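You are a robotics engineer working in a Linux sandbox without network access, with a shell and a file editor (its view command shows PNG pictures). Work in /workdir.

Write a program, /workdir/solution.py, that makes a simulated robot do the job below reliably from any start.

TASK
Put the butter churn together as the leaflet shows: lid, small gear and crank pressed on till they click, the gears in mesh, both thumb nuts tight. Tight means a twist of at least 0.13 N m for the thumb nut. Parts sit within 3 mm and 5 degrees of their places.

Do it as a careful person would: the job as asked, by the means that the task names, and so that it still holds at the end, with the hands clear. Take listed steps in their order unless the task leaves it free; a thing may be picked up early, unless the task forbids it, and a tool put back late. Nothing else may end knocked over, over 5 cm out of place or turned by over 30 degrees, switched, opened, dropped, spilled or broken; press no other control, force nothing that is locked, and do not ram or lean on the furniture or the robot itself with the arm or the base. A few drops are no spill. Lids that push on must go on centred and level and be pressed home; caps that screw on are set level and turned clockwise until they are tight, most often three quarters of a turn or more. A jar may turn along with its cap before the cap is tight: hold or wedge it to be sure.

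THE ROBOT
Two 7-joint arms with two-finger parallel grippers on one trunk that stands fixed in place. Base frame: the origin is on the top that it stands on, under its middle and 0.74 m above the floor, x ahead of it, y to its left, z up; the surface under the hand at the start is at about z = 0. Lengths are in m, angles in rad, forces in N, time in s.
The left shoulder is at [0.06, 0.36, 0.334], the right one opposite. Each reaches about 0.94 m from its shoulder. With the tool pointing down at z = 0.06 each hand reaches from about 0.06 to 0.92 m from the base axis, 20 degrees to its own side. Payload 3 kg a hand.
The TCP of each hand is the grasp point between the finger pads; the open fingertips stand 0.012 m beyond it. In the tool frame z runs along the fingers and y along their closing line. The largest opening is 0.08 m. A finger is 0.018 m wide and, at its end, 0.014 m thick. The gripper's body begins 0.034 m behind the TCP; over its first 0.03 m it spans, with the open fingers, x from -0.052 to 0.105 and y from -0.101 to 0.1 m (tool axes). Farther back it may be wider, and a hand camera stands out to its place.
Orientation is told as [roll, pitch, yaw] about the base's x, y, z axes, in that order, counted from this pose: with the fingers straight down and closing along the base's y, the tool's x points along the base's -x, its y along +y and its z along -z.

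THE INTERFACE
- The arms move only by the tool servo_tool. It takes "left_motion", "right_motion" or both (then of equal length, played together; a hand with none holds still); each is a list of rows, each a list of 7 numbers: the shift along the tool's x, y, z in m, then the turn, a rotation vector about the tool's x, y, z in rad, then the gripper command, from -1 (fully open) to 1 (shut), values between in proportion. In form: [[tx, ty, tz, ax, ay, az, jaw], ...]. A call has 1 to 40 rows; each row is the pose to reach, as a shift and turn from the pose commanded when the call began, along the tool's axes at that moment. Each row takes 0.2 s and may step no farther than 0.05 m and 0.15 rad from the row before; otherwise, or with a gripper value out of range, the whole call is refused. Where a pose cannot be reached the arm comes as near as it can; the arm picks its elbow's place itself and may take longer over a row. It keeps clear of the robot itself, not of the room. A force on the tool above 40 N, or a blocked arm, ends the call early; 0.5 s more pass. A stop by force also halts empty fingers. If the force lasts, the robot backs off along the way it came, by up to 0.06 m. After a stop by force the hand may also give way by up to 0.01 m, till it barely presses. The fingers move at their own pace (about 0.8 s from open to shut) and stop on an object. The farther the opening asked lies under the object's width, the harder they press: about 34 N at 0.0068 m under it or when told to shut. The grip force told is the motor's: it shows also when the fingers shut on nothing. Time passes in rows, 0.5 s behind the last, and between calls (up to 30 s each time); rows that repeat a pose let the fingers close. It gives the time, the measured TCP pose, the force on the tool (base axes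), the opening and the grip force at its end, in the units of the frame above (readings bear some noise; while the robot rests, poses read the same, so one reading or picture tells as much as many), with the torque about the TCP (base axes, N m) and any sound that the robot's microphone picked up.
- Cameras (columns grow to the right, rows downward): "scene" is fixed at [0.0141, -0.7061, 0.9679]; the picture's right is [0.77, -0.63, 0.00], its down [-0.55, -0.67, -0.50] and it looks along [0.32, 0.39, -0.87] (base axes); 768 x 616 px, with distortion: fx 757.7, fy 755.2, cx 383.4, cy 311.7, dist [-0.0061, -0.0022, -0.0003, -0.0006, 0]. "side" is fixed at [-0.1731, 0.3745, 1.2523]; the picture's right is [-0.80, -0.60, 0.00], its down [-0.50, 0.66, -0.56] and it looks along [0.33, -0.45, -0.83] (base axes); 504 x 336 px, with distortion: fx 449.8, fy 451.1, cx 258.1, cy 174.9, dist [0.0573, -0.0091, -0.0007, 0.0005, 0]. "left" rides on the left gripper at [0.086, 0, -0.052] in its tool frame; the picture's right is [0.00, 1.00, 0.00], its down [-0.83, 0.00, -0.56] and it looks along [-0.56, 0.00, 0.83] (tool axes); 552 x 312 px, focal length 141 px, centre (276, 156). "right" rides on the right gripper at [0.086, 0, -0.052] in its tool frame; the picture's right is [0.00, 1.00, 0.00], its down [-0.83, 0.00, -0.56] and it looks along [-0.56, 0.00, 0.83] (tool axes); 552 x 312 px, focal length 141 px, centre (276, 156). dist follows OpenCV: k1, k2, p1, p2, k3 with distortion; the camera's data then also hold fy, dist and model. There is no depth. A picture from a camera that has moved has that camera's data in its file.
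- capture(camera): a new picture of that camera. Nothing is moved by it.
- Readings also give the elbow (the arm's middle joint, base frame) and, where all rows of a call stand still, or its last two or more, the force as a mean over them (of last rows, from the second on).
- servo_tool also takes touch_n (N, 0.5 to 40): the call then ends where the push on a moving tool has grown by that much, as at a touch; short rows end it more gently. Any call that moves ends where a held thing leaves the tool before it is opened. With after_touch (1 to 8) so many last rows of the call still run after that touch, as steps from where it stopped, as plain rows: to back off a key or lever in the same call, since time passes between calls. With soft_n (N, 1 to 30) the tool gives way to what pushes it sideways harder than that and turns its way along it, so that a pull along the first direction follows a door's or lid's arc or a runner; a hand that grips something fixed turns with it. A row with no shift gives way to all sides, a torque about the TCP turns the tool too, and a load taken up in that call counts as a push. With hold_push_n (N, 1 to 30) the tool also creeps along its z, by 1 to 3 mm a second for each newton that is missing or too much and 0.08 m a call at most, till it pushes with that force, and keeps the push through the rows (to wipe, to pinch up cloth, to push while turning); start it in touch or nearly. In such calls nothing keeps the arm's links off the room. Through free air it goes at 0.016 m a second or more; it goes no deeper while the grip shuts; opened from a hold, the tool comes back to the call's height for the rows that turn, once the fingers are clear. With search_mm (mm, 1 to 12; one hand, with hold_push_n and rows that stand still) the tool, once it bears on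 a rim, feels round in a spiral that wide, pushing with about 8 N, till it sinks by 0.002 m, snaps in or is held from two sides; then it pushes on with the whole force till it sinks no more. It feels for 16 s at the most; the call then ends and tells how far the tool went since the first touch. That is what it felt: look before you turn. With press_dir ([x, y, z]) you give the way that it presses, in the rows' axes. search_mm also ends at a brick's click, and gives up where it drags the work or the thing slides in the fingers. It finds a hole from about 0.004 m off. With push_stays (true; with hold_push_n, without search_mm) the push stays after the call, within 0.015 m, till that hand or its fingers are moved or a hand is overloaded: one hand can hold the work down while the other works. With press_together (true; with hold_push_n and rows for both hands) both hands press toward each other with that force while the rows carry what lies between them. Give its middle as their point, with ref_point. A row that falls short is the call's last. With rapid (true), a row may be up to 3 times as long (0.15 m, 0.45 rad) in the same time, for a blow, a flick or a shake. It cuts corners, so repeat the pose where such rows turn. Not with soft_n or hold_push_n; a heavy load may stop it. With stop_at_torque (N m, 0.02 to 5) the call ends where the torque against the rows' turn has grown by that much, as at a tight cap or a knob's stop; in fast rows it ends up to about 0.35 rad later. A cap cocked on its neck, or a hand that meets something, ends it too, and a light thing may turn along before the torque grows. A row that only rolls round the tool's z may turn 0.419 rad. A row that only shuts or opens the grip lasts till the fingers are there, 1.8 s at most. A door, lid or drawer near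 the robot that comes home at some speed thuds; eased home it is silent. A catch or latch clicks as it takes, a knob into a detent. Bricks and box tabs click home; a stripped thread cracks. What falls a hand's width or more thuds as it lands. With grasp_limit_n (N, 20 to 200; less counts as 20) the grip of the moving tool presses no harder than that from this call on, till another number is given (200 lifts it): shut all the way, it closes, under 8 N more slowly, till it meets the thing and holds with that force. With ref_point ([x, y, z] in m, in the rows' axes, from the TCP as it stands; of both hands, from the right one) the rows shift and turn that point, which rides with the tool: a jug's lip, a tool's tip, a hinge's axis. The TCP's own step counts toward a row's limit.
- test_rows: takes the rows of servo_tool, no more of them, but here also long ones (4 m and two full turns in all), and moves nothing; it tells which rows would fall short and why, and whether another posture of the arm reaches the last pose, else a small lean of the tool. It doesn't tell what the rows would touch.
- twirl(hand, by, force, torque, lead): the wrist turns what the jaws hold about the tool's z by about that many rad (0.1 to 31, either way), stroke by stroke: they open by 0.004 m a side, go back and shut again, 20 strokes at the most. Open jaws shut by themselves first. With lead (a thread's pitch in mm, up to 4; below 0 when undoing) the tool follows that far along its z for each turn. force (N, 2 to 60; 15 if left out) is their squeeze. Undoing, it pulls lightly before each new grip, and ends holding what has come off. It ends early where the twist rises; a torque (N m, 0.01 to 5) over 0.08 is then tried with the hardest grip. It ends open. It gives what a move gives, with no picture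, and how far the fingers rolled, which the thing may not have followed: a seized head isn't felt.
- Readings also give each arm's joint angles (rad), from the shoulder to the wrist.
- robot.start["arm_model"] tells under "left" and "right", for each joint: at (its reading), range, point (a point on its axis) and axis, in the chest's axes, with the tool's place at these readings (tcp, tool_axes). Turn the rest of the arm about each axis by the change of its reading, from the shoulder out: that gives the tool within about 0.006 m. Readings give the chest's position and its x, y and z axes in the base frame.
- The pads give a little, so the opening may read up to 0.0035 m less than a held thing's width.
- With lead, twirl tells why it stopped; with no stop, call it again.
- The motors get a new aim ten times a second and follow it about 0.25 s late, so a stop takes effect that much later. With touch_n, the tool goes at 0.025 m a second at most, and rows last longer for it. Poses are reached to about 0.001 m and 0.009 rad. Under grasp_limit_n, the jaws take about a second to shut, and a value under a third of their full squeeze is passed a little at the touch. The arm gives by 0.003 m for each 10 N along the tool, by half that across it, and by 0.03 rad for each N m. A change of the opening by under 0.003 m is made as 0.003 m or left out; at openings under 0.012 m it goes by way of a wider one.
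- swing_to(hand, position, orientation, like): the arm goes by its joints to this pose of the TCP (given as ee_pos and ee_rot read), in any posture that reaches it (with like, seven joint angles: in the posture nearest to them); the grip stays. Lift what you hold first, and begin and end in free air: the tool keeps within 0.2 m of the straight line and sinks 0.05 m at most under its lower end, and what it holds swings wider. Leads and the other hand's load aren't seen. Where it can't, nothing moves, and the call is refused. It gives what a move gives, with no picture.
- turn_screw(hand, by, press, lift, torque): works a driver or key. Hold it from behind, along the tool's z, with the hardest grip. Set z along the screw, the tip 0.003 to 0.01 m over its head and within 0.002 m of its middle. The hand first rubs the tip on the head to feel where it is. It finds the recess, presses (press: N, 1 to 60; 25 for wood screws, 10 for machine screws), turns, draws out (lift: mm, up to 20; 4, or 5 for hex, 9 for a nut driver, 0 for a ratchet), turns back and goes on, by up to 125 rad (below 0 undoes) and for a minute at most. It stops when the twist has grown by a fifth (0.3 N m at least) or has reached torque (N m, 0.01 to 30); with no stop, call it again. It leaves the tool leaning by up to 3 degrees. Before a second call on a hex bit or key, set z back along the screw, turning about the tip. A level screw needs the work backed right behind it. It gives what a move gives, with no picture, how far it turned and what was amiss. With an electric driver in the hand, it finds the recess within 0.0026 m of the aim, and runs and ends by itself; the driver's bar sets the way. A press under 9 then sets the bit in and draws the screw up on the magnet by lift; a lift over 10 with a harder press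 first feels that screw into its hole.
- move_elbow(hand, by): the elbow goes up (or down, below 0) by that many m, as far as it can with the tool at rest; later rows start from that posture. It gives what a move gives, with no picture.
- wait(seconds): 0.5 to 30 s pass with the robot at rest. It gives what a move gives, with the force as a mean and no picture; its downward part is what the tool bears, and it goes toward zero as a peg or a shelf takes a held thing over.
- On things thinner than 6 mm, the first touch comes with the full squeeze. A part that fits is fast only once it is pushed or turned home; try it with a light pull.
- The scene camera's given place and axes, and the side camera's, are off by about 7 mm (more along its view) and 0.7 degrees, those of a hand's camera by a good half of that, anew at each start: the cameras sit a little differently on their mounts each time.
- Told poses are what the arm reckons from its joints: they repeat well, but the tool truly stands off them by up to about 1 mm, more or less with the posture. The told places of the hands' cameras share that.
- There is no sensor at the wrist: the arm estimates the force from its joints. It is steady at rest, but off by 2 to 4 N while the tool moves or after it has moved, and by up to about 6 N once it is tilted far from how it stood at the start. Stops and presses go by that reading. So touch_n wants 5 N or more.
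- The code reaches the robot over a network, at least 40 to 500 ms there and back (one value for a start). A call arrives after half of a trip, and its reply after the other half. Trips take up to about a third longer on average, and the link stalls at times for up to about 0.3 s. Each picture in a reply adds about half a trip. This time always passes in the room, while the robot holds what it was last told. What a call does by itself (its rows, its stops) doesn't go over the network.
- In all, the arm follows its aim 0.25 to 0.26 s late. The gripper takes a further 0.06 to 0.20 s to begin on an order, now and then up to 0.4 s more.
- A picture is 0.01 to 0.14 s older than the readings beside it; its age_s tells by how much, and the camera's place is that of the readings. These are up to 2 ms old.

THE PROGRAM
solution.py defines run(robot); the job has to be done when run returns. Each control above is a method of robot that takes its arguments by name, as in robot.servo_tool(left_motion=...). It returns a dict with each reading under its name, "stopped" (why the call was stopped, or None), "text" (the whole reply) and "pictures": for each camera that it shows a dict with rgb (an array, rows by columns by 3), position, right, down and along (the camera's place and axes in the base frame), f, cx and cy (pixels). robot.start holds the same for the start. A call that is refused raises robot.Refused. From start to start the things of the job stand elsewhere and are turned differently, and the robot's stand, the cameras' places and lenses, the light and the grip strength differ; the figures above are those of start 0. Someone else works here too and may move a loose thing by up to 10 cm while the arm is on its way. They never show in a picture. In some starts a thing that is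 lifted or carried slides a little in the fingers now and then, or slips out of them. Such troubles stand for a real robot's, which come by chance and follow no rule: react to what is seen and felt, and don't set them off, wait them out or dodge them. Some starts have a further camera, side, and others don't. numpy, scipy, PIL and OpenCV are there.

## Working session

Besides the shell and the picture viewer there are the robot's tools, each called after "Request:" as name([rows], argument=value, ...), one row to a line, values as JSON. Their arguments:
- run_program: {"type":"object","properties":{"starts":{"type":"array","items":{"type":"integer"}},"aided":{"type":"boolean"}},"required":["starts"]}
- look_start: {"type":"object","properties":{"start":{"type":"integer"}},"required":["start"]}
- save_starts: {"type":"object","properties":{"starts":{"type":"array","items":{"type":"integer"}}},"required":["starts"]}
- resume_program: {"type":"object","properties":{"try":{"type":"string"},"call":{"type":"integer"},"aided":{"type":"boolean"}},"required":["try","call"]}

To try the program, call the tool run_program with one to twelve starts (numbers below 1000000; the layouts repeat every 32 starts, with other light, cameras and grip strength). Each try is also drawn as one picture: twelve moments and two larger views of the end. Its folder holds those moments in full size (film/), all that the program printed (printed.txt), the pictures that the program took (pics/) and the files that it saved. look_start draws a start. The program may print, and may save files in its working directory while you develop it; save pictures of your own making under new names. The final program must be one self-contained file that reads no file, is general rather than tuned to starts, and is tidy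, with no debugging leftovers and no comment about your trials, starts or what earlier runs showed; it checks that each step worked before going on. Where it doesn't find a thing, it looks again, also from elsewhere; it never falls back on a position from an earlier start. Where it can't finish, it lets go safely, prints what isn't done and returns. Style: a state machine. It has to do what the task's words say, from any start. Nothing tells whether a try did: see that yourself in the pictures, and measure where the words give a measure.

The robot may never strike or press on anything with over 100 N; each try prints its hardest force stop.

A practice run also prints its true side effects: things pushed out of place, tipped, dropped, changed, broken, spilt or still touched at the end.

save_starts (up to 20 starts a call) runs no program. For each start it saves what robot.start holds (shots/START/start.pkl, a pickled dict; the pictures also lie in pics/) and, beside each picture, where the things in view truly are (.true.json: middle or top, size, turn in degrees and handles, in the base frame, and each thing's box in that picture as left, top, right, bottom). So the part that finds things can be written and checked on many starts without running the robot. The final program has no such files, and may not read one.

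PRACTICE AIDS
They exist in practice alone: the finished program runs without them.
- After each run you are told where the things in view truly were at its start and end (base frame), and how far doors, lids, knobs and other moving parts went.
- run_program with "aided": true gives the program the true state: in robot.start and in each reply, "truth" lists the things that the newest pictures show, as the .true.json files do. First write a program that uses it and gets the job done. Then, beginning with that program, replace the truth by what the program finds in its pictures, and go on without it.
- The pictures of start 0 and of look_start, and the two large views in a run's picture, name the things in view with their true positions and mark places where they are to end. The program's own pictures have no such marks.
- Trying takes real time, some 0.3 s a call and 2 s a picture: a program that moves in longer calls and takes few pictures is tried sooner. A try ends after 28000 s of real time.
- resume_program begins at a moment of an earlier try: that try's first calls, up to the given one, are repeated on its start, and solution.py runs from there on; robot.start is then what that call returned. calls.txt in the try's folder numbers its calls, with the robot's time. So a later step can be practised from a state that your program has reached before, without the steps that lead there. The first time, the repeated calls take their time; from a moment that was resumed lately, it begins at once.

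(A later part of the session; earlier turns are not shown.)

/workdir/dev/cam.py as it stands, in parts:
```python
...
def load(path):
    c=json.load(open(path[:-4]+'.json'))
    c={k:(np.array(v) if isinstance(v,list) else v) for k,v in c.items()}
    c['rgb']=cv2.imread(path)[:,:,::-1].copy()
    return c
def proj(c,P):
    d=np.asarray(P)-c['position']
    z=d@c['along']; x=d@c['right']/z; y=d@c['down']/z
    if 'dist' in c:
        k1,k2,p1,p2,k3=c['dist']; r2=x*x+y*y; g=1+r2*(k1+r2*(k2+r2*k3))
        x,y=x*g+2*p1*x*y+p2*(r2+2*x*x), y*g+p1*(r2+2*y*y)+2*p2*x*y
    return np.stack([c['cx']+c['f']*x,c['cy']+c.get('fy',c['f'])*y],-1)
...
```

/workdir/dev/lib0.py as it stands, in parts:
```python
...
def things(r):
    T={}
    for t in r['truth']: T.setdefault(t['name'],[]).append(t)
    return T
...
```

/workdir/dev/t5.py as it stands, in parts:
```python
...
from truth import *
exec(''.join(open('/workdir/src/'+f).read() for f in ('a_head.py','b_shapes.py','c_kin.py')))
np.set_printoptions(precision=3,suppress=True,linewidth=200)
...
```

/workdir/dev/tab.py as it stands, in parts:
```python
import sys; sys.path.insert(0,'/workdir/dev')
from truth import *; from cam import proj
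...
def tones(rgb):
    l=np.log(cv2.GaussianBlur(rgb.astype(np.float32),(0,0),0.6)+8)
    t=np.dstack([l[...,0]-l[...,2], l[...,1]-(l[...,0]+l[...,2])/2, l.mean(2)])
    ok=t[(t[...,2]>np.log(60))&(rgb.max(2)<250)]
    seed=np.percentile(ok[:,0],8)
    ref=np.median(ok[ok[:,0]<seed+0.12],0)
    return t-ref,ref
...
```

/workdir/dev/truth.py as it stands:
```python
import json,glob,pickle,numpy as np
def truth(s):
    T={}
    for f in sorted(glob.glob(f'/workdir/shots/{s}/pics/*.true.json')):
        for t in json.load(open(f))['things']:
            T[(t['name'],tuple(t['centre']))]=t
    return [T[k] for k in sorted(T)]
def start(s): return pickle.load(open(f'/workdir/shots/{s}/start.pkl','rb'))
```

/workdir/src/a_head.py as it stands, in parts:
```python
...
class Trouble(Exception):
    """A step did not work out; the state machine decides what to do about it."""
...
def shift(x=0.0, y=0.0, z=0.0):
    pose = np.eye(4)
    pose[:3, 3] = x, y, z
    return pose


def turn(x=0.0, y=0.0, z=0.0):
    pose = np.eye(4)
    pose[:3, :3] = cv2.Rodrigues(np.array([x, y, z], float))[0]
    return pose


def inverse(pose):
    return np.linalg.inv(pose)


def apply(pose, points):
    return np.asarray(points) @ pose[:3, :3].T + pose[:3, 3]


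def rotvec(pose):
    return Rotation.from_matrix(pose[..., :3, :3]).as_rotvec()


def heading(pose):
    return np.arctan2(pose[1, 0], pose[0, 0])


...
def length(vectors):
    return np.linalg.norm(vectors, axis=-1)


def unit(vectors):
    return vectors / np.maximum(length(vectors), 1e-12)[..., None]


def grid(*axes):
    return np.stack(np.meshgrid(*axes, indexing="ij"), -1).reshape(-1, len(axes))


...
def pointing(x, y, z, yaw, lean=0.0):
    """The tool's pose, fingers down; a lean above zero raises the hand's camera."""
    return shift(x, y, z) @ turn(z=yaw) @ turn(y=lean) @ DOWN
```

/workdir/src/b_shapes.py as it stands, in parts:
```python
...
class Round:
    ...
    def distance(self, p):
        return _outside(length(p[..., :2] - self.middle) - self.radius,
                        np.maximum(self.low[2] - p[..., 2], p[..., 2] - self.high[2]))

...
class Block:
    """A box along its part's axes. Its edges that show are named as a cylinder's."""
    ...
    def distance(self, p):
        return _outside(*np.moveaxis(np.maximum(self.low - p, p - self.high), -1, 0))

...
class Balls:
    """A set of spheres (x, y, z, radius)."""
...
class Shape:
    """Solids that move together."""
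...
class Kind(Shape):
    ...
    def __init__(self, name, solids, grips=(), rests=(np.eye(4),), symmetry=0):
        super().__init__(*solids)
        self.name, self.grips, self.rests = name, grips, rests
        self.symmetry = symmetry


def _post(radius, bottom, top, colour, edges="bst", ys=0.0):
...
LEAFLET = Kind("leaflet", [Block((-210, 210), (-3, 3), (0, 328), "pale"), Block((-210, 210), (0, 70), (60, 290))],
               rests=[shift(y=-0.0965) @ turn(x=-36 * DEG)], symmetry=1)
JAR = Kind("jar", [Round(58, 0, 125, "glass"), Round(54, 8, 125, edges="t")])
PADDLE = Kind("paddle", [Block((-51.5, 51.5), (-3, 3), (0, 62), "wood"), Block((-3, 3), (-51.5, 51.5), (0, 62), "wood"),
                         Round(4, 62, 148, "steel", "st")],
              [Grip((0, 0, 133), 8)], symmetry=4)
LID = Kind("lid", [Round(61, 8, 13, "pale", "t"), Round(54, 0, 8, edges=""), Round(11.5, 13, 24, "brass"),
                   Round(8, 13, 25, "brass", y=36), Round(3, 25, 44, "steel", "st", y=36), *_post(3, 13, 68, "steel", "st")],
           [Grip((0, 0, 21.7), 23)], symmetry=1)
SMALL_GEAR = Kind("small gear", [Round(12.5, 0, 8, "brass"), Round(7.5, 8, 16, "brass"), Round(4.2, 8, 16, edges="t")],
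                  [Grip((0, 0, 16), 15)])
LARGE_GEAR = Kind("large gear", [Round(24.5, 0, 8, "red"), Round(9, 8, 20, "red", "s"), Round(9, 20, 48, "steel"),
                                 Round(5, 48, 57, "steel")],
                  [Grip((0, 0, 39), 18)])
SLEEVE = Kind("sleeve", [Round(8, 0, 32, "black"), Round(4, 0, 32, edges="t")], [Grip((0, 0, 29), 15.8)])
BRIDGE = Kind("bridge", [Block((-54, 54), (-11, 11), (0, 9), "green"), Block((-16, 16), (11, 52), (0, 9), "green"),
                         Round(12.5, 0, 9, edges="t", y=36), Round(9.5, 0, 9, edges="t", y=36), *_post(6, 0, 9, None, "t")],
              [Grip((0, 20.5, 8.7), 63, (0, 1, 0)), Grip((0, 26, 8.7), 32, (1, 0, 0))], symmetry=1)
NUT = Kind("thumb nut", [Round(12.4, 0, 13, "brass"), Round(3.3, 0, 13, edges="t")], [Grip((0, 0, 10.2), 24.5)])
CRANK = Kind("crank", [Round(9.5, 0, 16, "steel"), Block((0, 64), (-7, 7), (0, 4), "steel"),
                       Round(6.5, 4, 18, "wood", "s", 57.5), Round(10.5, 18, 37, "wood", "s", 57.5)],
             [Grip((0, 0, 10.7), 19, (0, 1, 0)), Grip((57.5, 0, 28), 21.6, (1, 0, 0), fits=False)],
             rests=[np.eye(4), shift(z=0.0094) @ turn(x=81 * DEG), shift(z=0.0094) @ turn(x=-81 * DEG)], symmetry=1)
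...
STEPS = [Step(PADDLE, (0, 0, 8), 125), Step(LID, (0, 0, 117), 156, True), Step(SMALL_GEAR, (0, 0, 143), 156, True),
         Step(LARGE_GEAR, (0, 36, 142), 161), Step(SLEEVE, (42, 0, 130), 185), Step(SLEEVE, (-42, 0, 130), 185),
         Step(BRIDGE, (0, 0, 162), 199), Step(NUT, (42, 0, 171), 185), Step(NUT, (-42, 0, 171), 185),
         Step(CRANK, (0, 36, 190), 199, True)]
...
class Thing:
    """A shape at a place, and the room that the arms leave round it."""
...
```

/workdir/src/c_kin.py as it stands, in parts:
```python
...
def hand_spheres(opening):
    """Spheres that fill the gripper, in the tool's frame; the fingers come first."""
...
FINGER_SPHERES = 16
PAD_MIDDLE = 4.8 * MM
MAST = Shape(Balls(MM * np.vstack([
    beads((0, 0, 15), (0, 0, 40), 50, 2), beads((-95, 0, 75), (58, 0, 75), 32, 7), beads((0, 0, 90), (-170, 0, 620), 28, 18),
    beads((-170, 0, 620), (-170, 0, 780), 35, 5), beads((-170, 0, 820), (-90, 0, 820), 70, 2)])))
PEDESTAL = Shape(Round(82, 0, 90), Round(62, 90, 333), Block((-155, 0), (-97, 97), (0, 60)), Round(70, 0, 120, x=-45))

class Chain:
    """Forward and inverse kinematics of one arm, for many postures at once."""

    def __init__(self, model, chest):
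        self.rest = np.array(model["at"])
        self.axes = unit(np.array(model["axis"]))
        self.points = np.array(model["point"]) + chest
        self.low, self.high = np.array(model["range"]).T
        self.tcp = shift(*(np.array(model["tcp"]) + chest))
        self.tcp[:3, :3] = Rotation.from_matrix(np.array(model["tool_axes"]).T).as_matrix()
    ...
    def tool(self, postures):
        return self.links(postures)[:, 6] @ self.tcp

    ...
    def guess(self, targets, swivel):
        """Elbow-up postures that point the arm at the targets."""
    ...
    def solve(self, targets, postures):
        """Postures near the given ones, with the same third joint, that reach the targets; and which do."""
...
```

```bash
cd /workdir && sed -i 's/Round(62, 90, 333)/Round(62, 90, 400)/' src/c_kin.py && cat > src/d_arm.py <<'EOF'
# ---------------------------------------------------------------- moving one arm

class Arm:
    """One arm's readings and its plain motions. An opening of zero tells the fingers to shut."""

    GIVE = 0.3 * MM

    def __init__(self, robot, name):
        self.robot, self.name = robot, name
        self.chain = Chain(robot.start["arm_model"][name], np.array(robot.start["chest position"]))
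        self.opening = 0.08
        self.load = self.hold = self.grip = None
        self.mount = np.eye(4)
        self.sounds = ""
        self.note(robot.start)
        self.parked = self.posture

    def note(self, reply):
        self.pose = shift(*reply[f"{self.name}_ee_pos"])
        self.pose[:3, :3] = Rotation.from_euler("xyz", reply[f"{self.name}_ee_rot"]).as_matrix() @ DOWN[:3, :3]
        self.posture = np.array(reply[f"{self.name}_joint angles"])
        self.gap = reply[f"{self.name}_finger_gap"]
        self.push = reply[f"{self.name}_wrist_force"][2]
        self.twist = reply[f"{self.name}_moment"][2]
        self.sounds += " ".join(line for line in reply["text"].splitlines() if line.startswith("heard"))

    def holds(self):
        return self.load is not None and abs(self.gap - self.grip.width * MM) < 3 * MM

    def check(self, reply, may_stop=False):
        """Takes the readings, and tells whether the call ended early."""
        self.note(reply)
        if self.load is not None and not self.holds():
            raise Trouble(f"the {self.load.kind.name} is no longer held as it was taken")
        if reply["stopped"] and not may_stop:
            raise Trouble(reply["stopped"])
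        return bool(reply["stopped"])

    def play(self, rows, **options):
        """Rows of a shift, a turn and, if it is to change, the opening."""
        motion = []
        for row in rows:
            self.opening = row[6] if len(row) > 6 else self.opening
            motion.append([float(value) for value in (*row[:6], np.clip(1 - self.opening / 0.04, -1, 1))])
        return self.check(self.robot.servo_tool(**{f"{self.name}_motion": motion}, **options), bool(options))

    def rows_to(self, target, pace=0.045):
        step = inverse(self.pose) @ target
        row = np.r_[step[:3, 3], rotvec(step)]
        count = min(int(max(length(row[:3]) / pace, length(row[3:]) / 0.14)) + 1, 39)
        return [row * (k + 1) / count for k in range(count)]

    def miss(self, target):
        step = inverse(self.pose) @ target
        return max(length(step[:3, 3]), 0.06 * length(rotvec(step)))

    def move(self, target):
        self.play(self.rows_to(target))
        if self.miss(target) > 0.015:
            raise Trouble(f"the {self.name} arm fell short")

    def settle(self, target):
        """Moves till the hand stands still at the very pose."""
        for _ in range(3):
            rows = self.rows_to(target, 0.03)
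            self.play(rows + rows[-1:])
            if self.miss(target) < 0.6 * MM:
                return
        if self.miss(target) > 2 * MM:
            raise Trouble(f"the {self.name} arm fell short")

    def probe(self, target, force, pace):
        """Moves gently, and tells whether it touched something on the way."""
        return self.play(self.rows_to(target, pace), touch_n=force)

    def relax(self):
        """Takes back the push that a pressing call leaves."""
        if self.push > 4:
            self.play([np.r_[-self.GIVE * self.push * -self.pose[2, :3], 0, 0, 0]])

    def open(self, opening):
        self.load = None
        self.play([(0, 0, 0, 0, 0, 0, opening)])

    def shut(self):
        self.play([(0, 0, 0, 0, 0, 0, 0.0)])

    def swing(self, posture):
        """Goes by the joints, in stretches short enough to keep to the straight way between postures."""
        count = int(np.abs(posture - self.posture)[:6].max() / 1.2) + 1
        for goal in np.linspace(self.posture, posture, count + 1)[1:]:
            pose = self.chain.tool(goal)[0]
            angles = Rotation.from_matrix((pose @ DOWN)[:3, :3]).as_euler("xyz")
            self.check(self.robot.swing_to(hand=self.name, position=pose[:3, 3].tolist(),
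                                           orientation=angles.tolist(), like=goal.tolist()))


EOF
cat > src/e_room.py <<'EOF'
# ---------------------------------------------------------------- the room, and ways through it

@dataclass
class Lane:
    """A clear way straight down to a pose of the tool, from the posture at its top."""
    arm: Arm
    pose: np.ndarray
    top: np.ndarray
    posture: np.ndarray
    cost: float
    index: int


class Room:
    """What stands where. An arm's way is planned with the other arm parked."""

    LEVERS = np.array([0.7, 0.7, 0.4, 0.5, 0.25, 0.3, 0.13])
    TRAVEL_MARGIN = 0.012

    def __init__(self, arms):
        self.arms = arms
        self.table = None
        self.walls = []
        self.floor = 0.0
        self.things = []
        self.churn = None
        self.fitted = []

    def loose(self, kind=None):
        return [thing for thing in self.things
                if thing not in self.fitted and thing.kind is not LEAFLET and kind in (None, thing.kind)]

    def move_churn(self, pose):
        for thing in self.fitted:
            thing.pose = pose @ inverse(self.churn) @ thing.pose
        self.churn = pose

    @staticmethod
    def body(arm, posture, opening, margin=0.0):
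        centres, radii = arm.chain.spheres(posture, hand_spheres(opening))
        return Thing(Shape(Balls(np.c_[centres[0], radii])), np.eye(4), margin)

    def fixtures(self):
        return [Thing(MAST, np.eye(4), 0.009)] + [Thing(PEDESTAL, arm.chain.foot, 0.038) for arm in self.arms]

    def clearance(self, arm, postures, opening, loaded=False):
        """How much room each posture leaves beyond all margins."""
        carried = hand_spheres(opening)
        if loaded:
            spheres = arm.load.kind.spheres()
            carried = np.vstack([carried, np.c_[apply(arm.hold, spheres[:, :3]), spheres[:, 3]]])
        centres, radii = arm.chain.spheres(postures, carried)
        links = len(arm.chain.link_spheres)
        room = centres[..., 2] - self.floor - 0.008
        room[:, links:links + FINGER_SPHERES] += 0.008
        room[:, :Chain.NEAR_SPHERES] = np.inf
        for normal, offset in self.walls:
            room = np.minimum(room, offset - centres @ normal)
        other = self.arms[1 - self.arms.index(arm)]
        for thing in self.things + self.fixtures() + [self.body(other, other.parked, 0.08, 0.038)]:
            own = thing.pose is arm.chain.foot
            part = np.s_[:, Chain.NEAR_SPHERES if own else 0:]
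            margin = 0.016 if own else thing.margin
            distances = thing.kind.distance(thing.pose, centres[part], radii[part[1]] + margin + 0.03)
            room[part] = np.minimum(room[part], distances - margin)
        return (room - radii).min(1)

    def lanes(self, arm, poses, opening, need, height, swivel=0.0):
        """The lanes to those poses that are clear for the needed rise; they go up to the height if they can."""
        poses = np.array(poses)
        postures = arm.chain.guess(poses, swivel)
        tops, room, slack = poses.copy(), np.full(len(poses), 0.015), np.full(len(poses), 0.5)
        usable, rising = np.ones(len(poses), bool), np.arange(len(poses))
        most = max(need, height - poses[0, 2, 3])
        for rise in np.unique(np.r_[np.arange(0, need, 0.022), np.arange(need, most - 0.02, 0.04), need, most]):
            if not len(rising):
                break
            targets = shift(z=rise) @ poses[rising]
            found, good = arm.chain.solve(targets, postures[rising])
            good &= arm.chain.slack(found) > 0.07
            left = np.full(len(rising), -1.0)
            if good.any():
                left[good] = self.clearance(arm, found[good], opening)
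            good &= left > 0
            usable[rising[~good]] &= rise > need
            rising = rising[good]
            postures[rising], tops[rising] = found[good], targets[good]
            room[rising] = np.minimum(room[rising], left[good] + (0.004 if rise == 0 else 0))
            slack[rising] = np.minimum(slack[rising], arm.chain.slack(found[good]))
        costs = (0.15 * np.abs(postures - arm.posture).max(1) - 100 * room - 2 * slack + abs(swivel)
                 + 8 * np.maximum(height - tops[:, 2, 3], 0))
        return [Lane(arm, poses[k], tops[k], postures[k], costs[k], k) for k in np.flatnonzero(usable)]

    def clear_between(self, arm, start, goal):
        """Whether a swing keeps its distance; near an end, as much distance as that end has will do."""
        span = np.abs(goal - start) @ self.LEVERS
        shares = np.linspace(0, 1, int(span / 0.035) + 3)
        room = self.clearance(arm, start + shares[:, None] * (goal - start), arm.gap, arm.load is not None)
        wanted = np.minimum(room[0] + 0.05 * span * shares, room[-1] + 0.05 * span * (1 - shares)) - 0.003
        return np.all(room > np.minimum(wanted, self.TRAVEL_MARGIN))

    def waypoints(self, arm, start, goal):
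        """Postures that a swing may go by: above its ends, and high up all round the shoulder."""
        x, y = arm.chain.foot[:2, 3]
        poses = np.array([pointing(x + r * np.cos(a), y + r * np.sin(a), z, a)
                          for a, r, z in grid(ROUND[::2], (0.3, 0.48), (0.36, 0.5))])
        postures, good = arm.chain.solve(poses, arm.chain.guess(poses, 0.0))
        found = [np.c_[postures[good, :6], np.full(good.sum(), roll)] for roll in (start[6], goal[6])]
        for end in (start, goal):
            outward = unit(arm.chain.tool(end)[0, :2, 3] - (x, y))
            poses = np.array([shift(*outward * out, up) @ arm.chain.tool(end)[0]
                              for out, up in grid((-0.12, 0, 0.12), (0.0, 0.08, 0.18))])
            postures, good = arm.chain.solve(poses, end)
            found.append(postures[good])
        found = np.vstack(found)
        found = found[arm.chain.slack(found) > 0.05]
        return found[self.clearance(arm, found, arm.gap, arm.load is not None) > self.TRAVEL_MARGIN]

    def route(self, arm, goal):
        """The postures of a short clear way to the goal."""
        if self.clear_between(arm, arm.posture, goal):
            return [goal]
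        nodes = np.vstack([arm.posture, goal, self.waypoints(arm, arm.posture, goal)])
        costs = 0.3 + (np.abs(nodes[:, None] - nodes) @ self.LEVERS) ** 1.3
        costs[0, 1] = costs[1, 0] = 0
        cleared = set()
        for _ in range(200):
            before = dijkstra(costs, indices=1, return_predecessors=True)[1]
            if before[0] < 0:
                break
            path = [0]
            while path[-1] != 1:
                path.append(before[path[-1]])
            for a, b in zip(path, path[1:]):
                if (a, b) not in cleared and not self.clear_between(arm, nodes[a], nodes[b]):
                    costs[a, b] = costs[b, a] = 0
                    break
                cleared.add((a, b))
            else:
                return list(nodes[path[1:]])
        raise Trouble(f"no clear way for the {arm.name} arm")

    def parking(self, arm):
        """A posture high up and out of the other arm's way."""
        x, y = arm.chain.foot[:2, 3]
        poses = np.array([pointing(x + r * np.cos(a), y + r * np.sin(a), z, a + roll)
                          for a, r, z, roll in grid(ROUND, (0.3, 0.42), (0.5, 0.62), (0, np.pi / 2))])
        postures, good = arm.chain.solve(poses, arm.chain.guess(poses, 0.0))
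        postures = postures[good & (arm.chain.slack(postures) > 0.3)]
        postures = postures[self.clearance(arm, postures, 0.08) > 0.02]
        if not len(postures):
            return arm.posture
        centres, _ = arm.chain.spheres(postures, hand_spheres(0.08)[::8])
        crowding = np.exp(-length(centres - (0.35, 0.0, 0.3)) / 0.15).sum(1)
        return postures[crowding.argmin()]


EOF
sed -i 's/    """Forward and inverse kinematics of one arm, for many postures at once."""/&\n\n    NEAR_SPHERES = 13/' src/c_kin.py
cat > src/f_plan.py <<'EOF'
# ---------------------------------------------------------------- choosing grasps

SPARE = 12 * MM
HOVER = 0.055
LOOK_RISE = 0.016
TRAVEL_HEIGHT = 0.25


@dataclass
class Pick:
    thing: Thing
    grip: Grip
    lean: float
    lane: Lane

    @property
    def hold(self):
        return inverse(self.lane.pose) @ self.thing.pose


def grasp_pose(thing, grip, yaw, lean):
    """The tool's pose for a grip; a leaning hand stands higher, so that its fingertips go no lower."""
    x, y, z = apply(thing.pose, np.array(grip.point) * MM)
    z = max(z, 9 * MM) + (7.2 * np.cos(lean) + 9.6 * abs(np.sin(lean)) - 7.2) * MM
    return pointing(x, y, z, yaw, lean) @ shift(z=-PAD_MIDDLE)


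def grasp_yaws(thing, grip):
    if grip.across is None and abs(thing.pose[2, 2]) > 0.9:
        return ROUND
    line = np.cross(thing.pose[:3, 2], (0, 0, 1)) if grip.across is None else thing.pose[:3, :3] @ grip.across
    return np.arctan2(line[1], line[0]) + np.array([-90, 90]) * DEG if abs(line[2]) < 0.2 else []


class Planner:
    """Finds an arm and a grasp that put a part in its place, or else set it down where that can be done."""

    def __init__(self, room):
        self.room = room

    def picks(self, arm, thing, leans, swivel=0.0):
        """The grasps that the arm can take, best first."""
        found = []
        margin, thing.margin = thing.margin, 0.5 * MM
        for grip in thing.kind.grips:
            choices = [(yaw, lean) for yaw in grasp_yaws(thing, grip) for lean in leans]
            if choices:
                poses = [grasp_pose(thing, grip, *choice) for choice in choices]
                height = TRAVEL_HEIGHT + grip.point[2] * MM / 2
                for lane in self.room.lanes(arm, poses, grip.width * MM + SPARE, HOVER, height, swivel):
                    lane.cost += 2 * abs(choices[lane.index][1])
                    found.append(Pick(thing, grip, choices[lane.index][1], lane))
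        thing.margin = margin
        return sorted(found, key=lambda pick: pick.lane.cost)

    def seats(self, step):
        """The poses in which the step's part may go on, each with a cost."""
        seat = self.room.churn @ step.pose()
        if step.kind is BRIDGE:
            return [(seat, 0.0)]
        if step.kind is not LID:
            return [(seat @ turn(z=angle), 0.0) for angle in ROUND]
        away = min((seat[:2, 3] - thing.pose[:2, 3] for thing in self.room.fixtures()), key=length)
        pin = np.arctan2(away[1], away[0]) - np.pi / 2
        weight = 4.0 if length(away) < 0.3 else 0.5
        return [(shift(*seat[:3, 3]) @ turn(z=pin + angle), weight * abs(np.sin(angle)) + weight / 4 * (np.cos(angle) < 0))
                for angle in ROUND]

    def fitting(self, arm, step, grip, hold):
        """The best lane for putting the held part on, and how far the hand can roll clockwise there."""
        seats, costs = zip(*self.seats(step))
        need = (step.entry - step.seat[2]) * MM + LOOK_RISE
        poses = np.array(seats) @ inverse(hold)
        height = TRAVEL_HEIGHT + grip.point[2] * MM
        for swivel in (0.0, 0.5, -0.5):
            lanes = self.room.lanes(arm, poses, grip.width * MM + SPARE, need, height, swivel)
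            by_index = {lane.index: lane for lane in lanes}
            options = []
            for lane in lanes:
                last = lane
                while step.kind is NUT and (following := by_index.get((last.index - 1) % len(ROUND))):
                    if abs(following.posture[6] - last.posture[6]) > 1 or following is lane:
                        break
                    last = following
                sweep = abs(last.posture[6] - lane.posture[6])
                if step.kind is not NUT or sweep > 0.7:
                    lane.cost += costs[lane.index] + (12 / sweep if sweep else 0)
                    options.append((lane, sweep))
            if options:
                return min(options, key=lambda option: option[0].cost)
        return None, 0.0

    def direct(self, step, thing, arms):
        """The best pick, with its cost, after which the part can go straight to its place."""
        options = []
        for arm in arms if thing.upright else ():
            picks = [pick for pick in self.picks(arm, thing, [0.0]) if pick.grip.fits]
            for pick in picks[:1] if picks and picks[0].grip.across is None else picks:
                lane, _ = self.fitting(arm, step, pick.grip, pick.hold)
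                if lane:
                    options.append((pick.lane.cost + lane.cost, pick))
        return min(options, key=lambda option: option[0], default=(np.inf, None))

    def spots(self, arm, near):
        """Free places on the table within the arm's easy reach, best first."""
        table = self.room.table
        size = table.kind.bounds.high - 0.1
        spots = apply(table.pose, grid(np.arange(-size[0], size[0], 0.02), np.arange(-size[1], size[1], 0.02), [0.0]))
        free = np.full(len(spots), 0.11)
        for thing in self.room.things + self.room.fixtures():
            tall = apply(thing.pose, thing.kind.bounds.high)[2] > 0.05
            free = np.minimum(free, thing.kind.distance(thing.pose, spots + (0, 0, 0.01), 0.2) + (0 if tall else 0.02))
        reach = [np.abs(length(spots - other.chain.foot[:3, 3]) - 0.52) for other in (arm, *near)]
        costs = 0.3 * np.maximum(np.max(reach, 0) - 0.1, 0) + 2 * np.maximum(np.max(reach, 0) - 0.2, 0) - free
        while costs.min() < np.inf:
            best = costs.argmin()
            yield spots[best], free[best]
            costs[length(spots - spots[best]) < 0.07] = np.inf

    def staging(self, arm, step, kind, grip, hold):
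        """A lane for standing the held part up where it can be taken for its step."""
        upright = inverse(hold)[:3, 2] @ (0, 0, -1)
        lean = np.arccos(np.clip(upright, -1, 1))
        tips = [0.0] if lean < 45 * DEG else np.array([0, 10, -10, 20, -20]) * DEG
        level = shift(z=PAD_MIDDLE + 0.0)
        fitters = [other for other in self.room.arms if self.can_fit(other, step)]
        footprint = length(np.maximum(kind.bounds.high, -kind.bounds.low)[:2])
        for fitter in sorted(fitters, key=lambda other: other is not arm):
            for (spot, free), _ in zip(self.spots(arm, [fitter]), range(8)):
                if free < min(footprint, 0.065) + 0.025:
                    continue
                choices = [(shift(*spot) @ turn(z=yaw) @ shift(*-kind.middle), tip) for yaw in ROUND for tip in tips]
                poses = [stand @ inverse(hold) @ level @ turn(y=tip) @ inverse(level) for stand, tip in choices]
                lanes = self.room.lanes(arm, poses, grip.width * MM + SPARE, HOVER, TRAVEL_HEIGHT)
                lanes.sort(key=lambda lane: lane.cost + 6 * abs(choices[lane.index][1]))
                for lane in lanes[:1 if kind.symmetry == 0 else 5]:
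                    thing = Thing(kind, choices[lane.index][0])
                    self.room.things.append(thing)
                    _, pick = self.direct(step, thing, [fitter])
                    self.room.things.remove(thing)
                    if pick:
                        return lane, thing.pose
        return None, None

    def can_fit(self, arm, step):
        thing = Thing(step.kind, np.eye(4))
        return any(self.fitting(arm, step, grip, inverse(grasp_pose(thing, grip, yaw, 0.0)))[0]
                   for grip in step.kind.grips if grip.fits for yaw in grasp_yaws(thing, grip)[::12 if grip.across is None else 1])

    def choose(self, step, things):
        """A pick for the step, and whether the part goes straight to its place after it."""
        _, pick = min((self.direct(step, thing, self.room.arms) for thing in things), key=lambda option: option[0])
        if pick:
            return pick, True
        for swivel in (0.0, 0.6, -0.6):
            picks = [pick for thing in things for arm in self.room.arms
                     for pick in self.picks(arm, thing, np.arange(-30, 61, 15) * DEG, swivel)]
            picks.sort(key=lambda pick: pick.lane.cost + self.final_lean(pick))
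            for pick in picks[:6]:
                self.room.things.remove(pick.thing)
                lane, _ = self.staging(pick.lane.arm, step, pick.thing.kind, pick.grip, pick.hold)
                self.room.things.append(pick.thing)
                if lane:
                    return pick, False
        raise Trouble(f"no arm can take the {step.kind.name}")

    @staticmethod
    def final_lean(pick):
        """A cost for how the hand will lean once the part stands upright."""
        up = pick.hold[:3, 2]
        lean = np.arctan2(up[0], -up[2])
        return 12 * max(lean - 55 * DEG, -20 * DEG - lean, 0)


EOF
python - <<'EOF'
s=open('/workdir/src/b_shapes.py').read()
s=s.replace('''        self.symmetry = symmetry
''','''        self.symmetry = symmetry
        self.middle = np.r_[(self.bounds.low + self.bounds.high)[:2] / 2, 0]
''')
open('/workdir/src/b_shapes.py','w').write(s)
EOF
cat > dev/aid.py <<'EOF'
NAMES={'small gear':SMALL_GEAR,'thumb nut':NUT,'black sleeve':SLEEVE,'large gear':LARGE_GEAR,'gear bridge':BRIDGE,'butter churn crank':CRANK,'butter churn lid':LID,'maple paddle':PADDLE,'butter churn jar':JAR,'butter churn leaflet':LEAFLET}
BOX={JAR:(0,0,62.5),PADDLE:(0,0,74),LID:(0,0,34),SMALL_GEAR:(0,0,8),LARGE_GEAR:(0,0,28.5),SLEEVE:(0,0,16),BRIDGE:(0,20.5,4.5),NUT:(0,0,6.5),CRANK:(29.5,0,19.5)}
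def true_thing(t):
    k=NAMES[t['name']]; c=t['centre']; R=turn(z=t['yaw']*DEG)
    if k is LEAFLET: return Thing(k,shift(c[0],c[1])@R@k.rests[0],0.012)
    p=shift(*c)@R@turn(x=t['tilt']*DEG if t['tilt']>20 else 0)@shift(*-np.array(BOX[k])*MM)
    if t['tilt']<=20 and p[2,3]<0.002: p[2,3]=0
    return Thing(k,p)
EOF
cat > dev/plantest.py <<'EOF'
import sys,glob,time,pickle; sys.path.insert(0,'/workdir/dev')
for f in ['a_head','b_shapes','c_kin','d_arm','e_room','f_plan']: exec(compile(open(f'/workdir/src/{f}.py').read(),f,'exec'))
exec(open('/workdir/dev/aid.py').read())
from truth import truth,start
class Fake:
    def __init__(s,k): s.start=start(k)
def table_of(s):
    lf=[t for t in truth(s) if 'leaflet' in t['name']][0]
    return pickle.load(open('/workdir/dev/tables.pkl','rb'))[s]
def go(room,arm,q,state):
    other=room.arms[1-room.arms.index(arm)]
    n=0
    if np.abs(other.posture-other.parked).max()>1e-6:
        n+=len(room.route(other,other.parked)); other.posture=other.parked
    r=room.route(arm,q); arm.posture=q; return len(r)
for s in map(int,sys.argv[1:]):
    t0=time.time(); rb=Fake(s); arms=[Arm(rb,n) for n in ('left','right')]; room=Room(arms); P=Planner(room)
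    (cx,cy,yaw,hx,hy)=table_of(s)
    room.table=Thing(Shape(Block((-hx/MM,hx/MM),(-hy/MM,hy/MM),(-30,0))),shift(cx,cy)@turn(z=yaw))
    for d,o in (((1,0,0),hx+0.02),((0,1,0),hy+0.15),((0,-1,0),hy+0.15)):
        n=room.table.pose[:3,:3]@d; room.walls.append((n,n@room.table.pose[:3,3]+o))
    room.things=[true_thing(t) for t in truth(s)]
    for a in arms[::-1]: a.parked=room.parking(a); room.route(a,a.parked); a.posture=a.parked
    jar=room.loose(JAR)[0]; room.churn=jar.pose.copy(); room.fitted=[jar]
    out=f'{s}: park {[a.chain.tool(a.parked)[0,:3,3].round(2).tolist() for a in arms]} '
    try:
        for step in STEPS:
            for k in range(3):
                pick,direct=P.choose(step,room.loose(step.kind)); arm=pick.lane.arm; th=pick.thing
                arm.gap=pick.grip.width*MM+SPARE; n1=go(room,arm,pick.lane.posture,0)
                room.things.remove(th); arm.load=th; arm.hold=pick.hold; arm.grip=pick.grip
                if direct:
                    lane,sw=P.fitting(arm,step,pick.grip,arm.hold); n2=go(room,arm,lane.posture,0)
                    th.pose=lane.pose@arm.hold; th.margin=0.002; jar.margin=0.002
                    if step.kind is LID: room.churn=shift(*room.churn[:3,3])@turn(z=heading(th.pose))
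                    room.fitted.append(th)
                else:
                    lane,pose=P.staging(arm,step,th.kind,pick.grip,arm.hold); n2=go(room,arm,lane.posture,0); th.pose=pose
                arm.load=None; room.things.append(th)
                out+=f"{step.kind.name[:3]}{arm.name[0].upper()}"+('' if direct else f"~({pick.lean/DEG:.0f},{np.degrees(np.arctan2(-lane.pose[2,0]*-1,-lane.pose[2,2])):.0f})")+(f'[{sw:.1f}]' if direct and sw else '')+(f'<{n1},{n2}>' if n1+n2>2 else '')+' '
                if direct: break
            else: out+='LOOP '; break
    except Trouble as e: out+=f'FAIL {e}'
    print(out,f'{time.time()-t0:.0f}s',flush=True)
EOF
cat > dev/tab3.py <<'EOF'
exec(open('dev/tab.py').read().split("tiles=[]")[0])
res=0.01
X,Y=np.meshgrid(np.arange(1.3,-0.7,-res),np.arange(1.2,-1.3,-res),indexing='ij')
P=np.dstack([X,Y,0*X]); out={}
for s in range(32):
    st=start(s); tot=np.zeros(X.shape)
    for n,c in st['pictures'].items():
        if s==6 and n=='scene': continue
        c={k:(np.array(v) if isinstance(v,list) else v) for k,v in c.items()}
        t,ref=tones(c['rgb'])
        m=((t[...,0]<0.16)&(abs(t[...,1])<0.05)&(t[...,2]>-0.7)).astype(np.float32)
        uv=(proj(c,P)-0.5).astype(np.float32); d=(P-c['position'])@c['along']
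        tot+=cv2.remap(m,uv[...,0],uv[...,1],cv2.INTER_LINEAR)*(d>0.05)*(np.linalg.norm(P-c['position'],axis=2)<4*c['position'][2])>0.5
    m=cv2.morphologyEx((tot>0).astype(np.uint8),cv2.MORPH_OPEN,np.ones((5,5),np.uint8))
    n,lab,stt,_=cv2.connectedComponentsWithStats(m); k=1+stt[1:,4].argmax()
    (cx,cy),(a,b),ang=cv2.minAreaRect(P[lab==k][:,:2].astype(np.float32))
    if a>b: a,b,ang=b,a,ang+90
    ang=(ang+90)%180-90
    out[s]=(cx,cy,np.radians(ang),a/2,b/2); print(s,np.round(out[s],2))
pickle.dump(out,open('dev/tables.pkl','wb'))
EOF
python dev/tab3.py | sed -n '1,8p' ; export OMP_NUM_THREADS=1; timeout 500 python dev/plantest.py 28 0 1
```

```text
0 [ 0.39 -0.25  0.    0.41  0.68]
1 [ 0.32 -0.13  0.79  0.41  0.65]
2 [ 0.38 -0.24  0.    0.41  0.69]
3 [ 0.33 -0.14  0.79  0.42  0.69]
4 [ 0.38 -0.27  0.03  0.41  0.68]
5 [0.41 0.06 0.   0.38 0.68]
6 [ 0.44 -0.11  0.    0.3   0.66]
7 [ 0.41 -0.22  0.79  0.41  0.64]
28: park [[-0.24, 0.66, 0.62], [-0.24, -0.66, 0.62]] padL~(15,15)<2,1> padL lidL smaL larL sleL FAIL no arm can take the sleeve 2s
0: park [[0.35, 0.44, 0.62], [-0.24, -0.66, 0.62]] FAIL no arm can take the paddle 4sTraceback (most recent call last):
  File "/workdir/dev/plantest.py", line 23, in <module>
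    for a in arms[::-1]: a.parked=room.parking(a); room.route(a,a.parked); a.posture=a.parked
                                                   ~~~~~~~~~~^^^^^^^^^^^^
  File "e_room", line 141, in route
Trouble: no clear way for the left arm
```

```bash
cd /workdir && python - <<'EOF'
s=open('/workdir/src/e_room.py').read()
s=s.replace('''        postures, good = arm.chain.solve(poses, arm.chain.guess(poses, 0.0))
        postures = postures[good & (arm.chain.slack(postures) > 0.3)]
''','''        postures, good = arm.chain.solve(poses, arm.chain.guess(poses, 0.0))
        good &= self.table.kind.distance(self.table.pose, poses[:, :3, 3] * (1, 1, 0)) < 0.1
        postures = postures[good & (arm.chain.slack(postures) > 0.3)]
''')
open('/workdir/src/e_room.py','w').write(s)
s=open('/workdir/dev/plantest.py').read()
s=s.replace("for s in map(int,sys.argv[1:]):",'''def why(room,arm,q,opening):
    c,r=arm.chain.spheres(q,hand_spheres(opening)); c=c[0]; other=room.arms[1-room.arms.index(arm)]; out=[]
    for k,(n,o) in enumerate(room.walls): d=o-c@n-r; out.append((d.min(),f'wall{k}',d.argmin()))
    d=c[:,2]-r; out.append((d.min(),'floor',d.argmin()))
    for th,name in [(t,t.kind.name) for t in room.things]+list(zip(room.fixtures(),('mast','pedL','pedR')))+[(room.body(other,other.parked,0.08,0.038),'other')]:
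        d=th.kind.distance(th.pose,c)-r-th.margin
        if th.pose is arm.chain.foot: d+=0.022; d[:13]=9
        out.append((d.min(),name,d.argmin()))
    return [(round(a*1e3,1),b,int(c)) for a,b,c in sorted(out)[:3]]
def diagnose(room,kind):
  for th in room.loose(kind):
    th.margin=0.0005
    for arm in room.arms:
      for grip in kind.grips:
        R=[]
        for yaw in grasp_yaws(th,grip):
            for lean in np.arange(-30,61,15)*DEG:
                T=grasp_pose(th,grip,yaw,lean)[None]; q,ok=arm.chain.solve(T,arm.chain.guess(T,0))
                if ok[0]: w=why(room,arm,q,grip.width*MM+SPARE); R.append((min(w[0][0],1),round(yaw/DEG),round(lean/DEG),round(float(arm.chain.slack(q)[0]),2),w))
        R.sort(key=lambda r:-r[0]+abs(r[2])*1e-3); print(kind.name,th.pose[:3,3].round(3),arm.name,len(R))
        for r in R[:5]: print('   ',str(r[1:]).replace('np.float64',''))
for s in map(int,sys.argv[1:]):''')
s=s.replace("    except Trouble as e: out+=f'FAIL {e}'","    except Trouble as e:\n        out+=f'FAIL {e}'\n        if os.environ.get('WHY'): diagnose(room,step.kind)").replace('import sys,','import os,sys,')
s=s.replace("    for a in arms[::-1]: a.parked=room.parking(a); room.route(a,a.parked); a.posture=a.parked","""    for a in arms[::-1]:
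        T=a.pose.copy(); T[2,3]=max(T[2,3],0.36); a.parked=a.posture=a.chain.solve(T[None],a.posture)[0][0]
    for a in arms[::-1]: q=room.parking(a); room.route(a,q); a.posture=a.parked=q""")
open('/workdir/dev/plantest.py','w').write(s)
EOF
export OMP_NUM_THREADS=1; WHY=1 timeout 500 python dev/plantest.py 28 0 1
```

```text
sleeve [0.102 0.024 0.   ] left 156
    (75, 60, 0.11, [((-13.6), 'jar', 48), ((-4.0), 'paddle', 48), ((5.1), 'mast', 27)])
    (210, -15, 0.29, [((-15.7), 'mast', 74), ((-9.5), 'lid', 73), ((-8.7), 'jar', 73)])
    (75, 45, 0.18, [((-18.5), 'jar', 48), ((-6.0), 'paddle', 48), ((3.8), 'mast', 31)])
    (60, 0, -0.14, [((-19.4), 'mast', 66), ((-19.0), 'jar', 34), ((-18.0), 'lid', 69)])
    (30, 15, 0.29, [((-20.2), 'mast', 76), ((-9.5), 'lid', 69), ((-8.7), 'jar', 69)])
sleeve [0.102 0.024 0.   ] right 156
    (90, 45, 0.89, [((-5.9), 'mast', 61), ((1.8), 'jar', 48), ((5.5), 'sleeve', 18)])
    (90, 30, 0.67, [((-11.7), 'mast', 61), ((-7.2), 'jar', 48), ((4.0), 'paddle', 48)])
    (270, -30, 0.46, [((-11.7), 'mast', 34), ((-7.2), 'jar', 47), ((4.0), 'paddle', 47)])
    (75, 60, 1.0, [((-13.7), 'jar', 48), ((-4.0), 'paddle', 48), ((5.1), 'mast', 27)])
    (210, -15, 0.43, [((-15.7), 'mast', 74), ((-9.5), 'lid', 73), ((-8.7), 'jar', 73)])
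28: park [[0.36, 0.66, 0.62], [0.36, -0.66, 0.62]] padL~(15,15) padL lidL smaR larR sleL FAIL no arm can take the sleeve 4s
paddle [ 0.492 -0.096  0.   ] left 159
    (0, 0, 1.12, [((5.8), 'paddle', 18), ((109.9), 'wall1', 2), ((118.7), 'sleeve', 19)])
    (15, 0, 1.0, [((5.8), 'paddle', 18), ((109.9), 'wall1', 2), ((120.1), 'sleeve', 19)])
    (30, 0, 0.74, [((5.8), 'paddle', 18), ((109.9), 'wall1', 2), ((114.9), 'leaflet', 34)])
    (45, 0, 0.48, [((5.8), 'paddle', 19), ((100.8), 'leaflet', 34), ((109.9), 'wall1', 2)])
    (60, 0, 0.22, [((5.8), 'paddle', 19), ((90.6), 'leaflet', 34), ((109.9), 'wall1', 2)])
paddle [ 0.492 -0.096  0.   ] right 164
    (0, 0, 0.66, [((5.8), 'paddle', 26), ((118.7), 'sleeve', 19), ((123.1), 'lid', 48)])
    (15, 0, 0.66, [((5.8), 'paddle', 26), ((120.1), 'sleeve', 19), ((124.2), 'lid', 48)])
    (30, 0, 0.66, [((5.8), 'paddle', 26), ((114.9), 'leaflet', 34), ((122.3), 'sleeve', 19)])
    (45, 0, 0.66, [((5.8), 'paddle', 18), ((100.8), 'leaflet', 34), ((125.0), 'sleeve', 19)])
    (60, 0, 0.66, [((5.8), 'paddle', 18), ((90.6), 'leaflet', 34), ((125.8), 'floor', 27)])
0: park [[0.35, 0.44, 0.62], [-0.05, -0.77, 0.62]] FAIL no arm can take the paddle 6sTraceback (most recent call last):
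  File "/workdir/dev/plantest.py", line 46, in <module>
    for a in arms[::-1]: q=room.parking(a); room.route(a,q); a.posture=a.parked=q
                                            ~~~~~~~~~~^^^^^
  File "e_room", line 141, in route
Trouble: no clear way for the left arm
```

```bash
cd /workdir && cat dev/ex7.py; grep -n "" runs/011_start28/printed.txt | cut -c1-250 | head -40; cat dev/t5.py
```

```text
def run(robot):
    a=Aid(robot); L=a.L; sync(L); a.cap('scene'); a.cap('side'); print(a.T.keys())
    j=np.array([0.2366,-0.0067,0]); ly=np.radians(-105.2)
    at=lambda x,y:j+Rz(ly)@[x,y,0]
    D=np.radians
    pick(L,[0.102,0.024],0.031,rpy(0,0,D(-146)),up=0.27,open_=0.03)
    s=at(-0.042,0)
    L.go([s[0],s[1],0.27],rpy(0,0,ly),step=0.05); exact(L,[s[0],s[1],0.225]); a.cap('left','sleeve over'); a.tell('black sleeve')
    L.go([s[0],s[1],0.163],step=0.004,touch_n=6); sh(L,'sleeve touch')
    if L.mp[2]>0.19:
        push(L,6,5,search_mm=4); sync(L); L.go([L.p[0],L.p[1],0.163],step=0.004,touch_n=6); sh(L,'sleeve touch')
    leave(L,0.26,0.025); a.cap('left','sleeve on'); a.tell('black sleeve','butter churn lid')
    b=a.c('gear bridge'); by=a.yaw('gear bridge'); a.tell('gear bridge')
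    pick(L,b,0.0138,rpy(0,0,by),up=0.25,open_=0.08); a.cap('left','bridge held'); a.tell('gear bridge')
    s=at(0,0.0205)
    L.go([s[0],s[1],0.25],rpy(0,0,ly),step=0.05); exact(L,[s[0],s[1],0.222]); a.cap('left','bridge over'); a.tell('gear bridge','large gear','black sleeve')
    L.go([s[0],s[1],0.170],step=0.004,touch_n=6); sh(L,'bridge touch'); a.cap('left','bridge touch'); a.tell('gear bridge')
    if L.mp[2]>0.179:
        push(L,6,5,search_mm=4); sync(L); L.go([L.p[0],L.p[1],0.170],step=0.004,touch_n=6); sh(L,'bridge touch')
    leave(L,0.26,0.08); a.cap('left','bridge on'); a.tell('gear bridge','butter churn lid')
    n=sorted(a.T['thumb nut'],key=lambda t:-t['centre'][0])
    pick(L,n[1]['centre'],0.0155,rpy(0,0,D(-70)),up=0.23,open_=0.045)
    s=at(0.042,0)
    L.go([s[0],s[1],0.23],rpy(0,0,D(-70)),step=0.05); exact(L,[s[0],s[1],0.208]); a.cap('left','nut over'); a.tell('thumb nut')
    L.go([s[0],s[1],0.180],step=0.003,touch_n=5); sh(L,'nut touch'); a.cap('left','nut touch'); a.tell('thumb nut')
    print(L.last['text'])
    for i in range(3):
        r=robot.twirl(hand='left',by=12,lead=1.0,torque=0.2); L.take(r); sync(L); sh(L,'twirl'); print(r['text']); a.cap('left','twirl'); a.tell('thumb nut','butter churn jar','butter churn lid')
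        if r['stopped']: break
1:dict_keys(['butter churn jar', 'maple paddle', 'large gear', 'gear bridge', 'black sleeve', 'butter churn lid', 'small gear', 'thumb nut', 'butter churn crank', 'butter churn leaflet'])
2:grip: t=130.7 p=[101.8  24.3  32.1] rpy=[   0.     0.2 -146. ] F=[ 1.3  0.6 -0.1] M=[-0.03  0.14  0.08] gap=0.0151 gf=44.0 stops so far: 1, the hardest at 40 N
3:     black sleeve [0.225, -0.047, 0.146] -118.0 0 [0.13, 0.162]
4:     black sleeve [0.249, 0.034, 0.21] -83.0 0 [0.193, 0.226]
5:sleeve touch: t=138.9 p=[248.2  34.  215.5] rpy=[ 2.00e-01  1.00e-01 -1.05e+02] F=[2.  0.3 0.2] M=[ 0.05  0.3  -0.03] gap=0.0151 gf=44.2 stops so far: 1, the hardest at 40 N | stopped in row 4 (left hand): the force on the tool changed by as much a
6:push 6 {'search_mm': 4}: t=146.6 p=[248.2  33.9 162.4] rpy=[   0.     0.3 -105. ] F=[0.  0.  1.2] M=[ 0.02  0.1  -0.03] gap=0.0151 gf=43.6 the left tool went since the first touch: [0.0, -0.0001, -0.0532] | stops so far: 1, the hardest at 40 N | st
7:sleeve touch: t=147.5 p=[248.3  33.9 163.3] rpy=[ 1.00e-01  3.00e-01 -1.05e+02] F=[ 0.3  0.3 -0.7] M=[-0.02  0.08 -0.03] gap=0.0151 gf=44.6 stops so far: 1, the hardest at 40 N
8:     black sleeve [0.225, -0.047, 0.146] -119.0 0 [0.13, 0.162]
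9:     black sleeve [0.248, 0.034, 0.146] -83.0 0 [0.13, 0.162]
10:     butter churn lid [0.237, -0.007, 0.151] -105.0 0 [0.117, 0.185]
11:     gear bridge [0.21, -0.154, 0.005] -66.0 0 [0.0, 0.009]
12:grip: t=157.3 p=[ 209.8 -153.6   13.3] rpy=[ -0.3   0.  -66.2] F=[ 0.3 -0.9  0.1] M=[ 0.11  0.07 -0.02] gap=0.0623 gf=44.1 stops so far: 1, the hardest at 40 N
13:     gear bridge [0.21, -0.154, 0.241] -66.0 0 [0.236, 0.246]
14:     gear bridge [0.257, -0.012, 0.213] -105.0 0 [0.209, 0.218]
15:     large gear [0.272, -0.016, 0.171] 155.0 0 [0.142, 0.199]
16:     black sleeve [0.225, -0.047, 0.146] -119.0 0 [0.13, 0.162]
17:     black sleeve [0.248, 0.034, 0.146] -83.0 0 [0.13, 0.162]
18:bridge touch: t=166.0 p=[256.9 -12.3 175.2] rpy=[-1.000e-01  0.000e+00 -1.051e+02] F=[ 0.7  0.2 -0.5] M=[0.06 0.13 0.02] gap=0.0623 gf=43.6 stops so far: 1, the hardest at 40 N | stopped in row 13 (left hand): the force on the tool changed by as m
19:     gear bridge [0.257, -0.013, 0.167] -105.0 0 [0.162, 0.171]
20:     gear bridge [0.257, -0.013, 0.167] -105.0 0 [0.162, 0.171]
21:     butter churn lid [0.237, -0.007, 0.151] -105.0 0 [0.117, 0.185]
22:grip: t=176.3 p=[ 234.1 -244.7   20. ] rpy=[  0.2  -0.1 -75.3] F=[1.5 0.  0.5] M=[0.1  0.11 0.08] gap=0.0 gf=34.5 stops so far: 1, the hardest at 40 N
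23:     thumb nut [0.298, -0.294, 0.007] 51.0 0 [0.0, 0.013]
24:     thumb nut [0.23, -0.285, 0.007] 145.0 0 [0.0, 0.013]
25:nut touch: t=185.4 p=[226.  -47.1 197.4] rpy=[  0.    0.1 -69.9] F=[1.6 0.7 0.2] M=[-0.11  0.15  0.09] gap=0.0 gf=33.9 stops so far: 1, the hardest at 40 N | stopped in row 6 (left hand): the force on the tool changed by as much as was asked; the 
26:     thumb nut [0.298, -0.294, 0.007] 51.0 0 [0.0, 0.013]
27:     thumb nut [0.23, -0.285, 0.007] 145.0 0 [0.0, 0.013]
28:t: 185.4
29:left_ee_pos: [0.226, -0.0471, 0.1974]
30:left_ee_rot: [0.0, 0.002, -1.22]
31:left_wrist_force: [1.6, 0.7, 0.2]
32:left_moment: [-0.11, 0.15, 0.09]
33:left_finger_gap: 0.0
34:left_grip_force: 33.9
35:left_joint angles: [1.087, -0.099, 0.098, 2.578, 0.014, 0.665, -0.047]
36:left_elbow: [0.076, 0.3119, 0.6571]
37:right_ee_pos: [0.4005, -0.4997, 0.3495]
38:right_ee_rot: [0.0, 0.0, 0.0]
39:right_wrist_force: [-1.0, 2.3, 1.6]
40:right_moment: [-0.23, -0.18, -0.02]
import sys,glob,pickle; sys.path.insert(0,'/workdir/dev')
from truth import *
exec(''.join(open('/workdir/src/'+f).read() for f in ('a_head.py','b_shapes.py','c_kin.py')))
np.set_printoptions(precision=3,suppress=True,linewidth=200)
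D=sum([pickle.load(open(f,'rb')) for f in glob.glob('runs/015*/data.pkl')],[])
st=start(28); C={n:Chain(st['arm_model'][n],np.array(st['chest position'])) for n in ('left','right')}
H=hand_spheres(0.08)
rows=[]
for n,T,q,qo,text,*_ in D:
    other='left' if n=='right' else 'right'
    c,r=C[n].spheres(q,H); c=c[0]; co,ro=C[other].spheres(qo,H)
    d1=(length(c[:,None]-MAST[:,:3])-MAST[:,3]-r[:,None]); i1=np.unravel_index(d1.argmin(),d1.shape)
    d2=distance_to(PEDESTAL,C[other].foot,c)-r
    d3=distance_to(PEDESTAL,C[n].foot,c[13:])-r[13:]
    d4=(length(c[:,None]-co[0])-ro-r[:,None])
    ds=[d1.min(),d2.min(),d3.min(),d4.min()]; k=int(np.argmin(ds))
    idx=[i1[0],d2.argmin(),d3.argmin()+13,np.unravel_index(d4.argmin(),d4.shape)[0]][k]
    lab='ok' if 'every row' in text else 'oth' if 'another posture' in text else 'NO'
    rows.append((k,ds[k],lab,idx,c[idx],n,text))
for k in range(4):
    R=sorted([r for r in rows if r[0]==k],key=lambda r:r[1]); print('kind',k,len(R))
    print(' '.join(f"{r[1]*1e3:.0f}{'+' if r[2]=='ok' else 'o' if r[2]=='oth' else 'X'}" for r in R))
    for r in [r for r in R if r[2]=='NO'][-8:]: print('   ',round(r[1],3),r[3]-len(C['left'].link_of),r[4],r[5],r[6][30:130])
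```

```bash
cd /workdir && python - <<'EOF'
import cv2,numpy as np
ims=[]
for s in (1,18,26,28,21,13):
    im=cv2.imread(f'shots/{s}/pics/000_scene.png'); ims.append(cv2.resize(im,(640,513)))
cv2.imwrite('dev/m.png',np.vstack([np.hstack(ims[:3]),np.hstack(ims[3:])]))
EOF
echo ok
```

```text
ok
```

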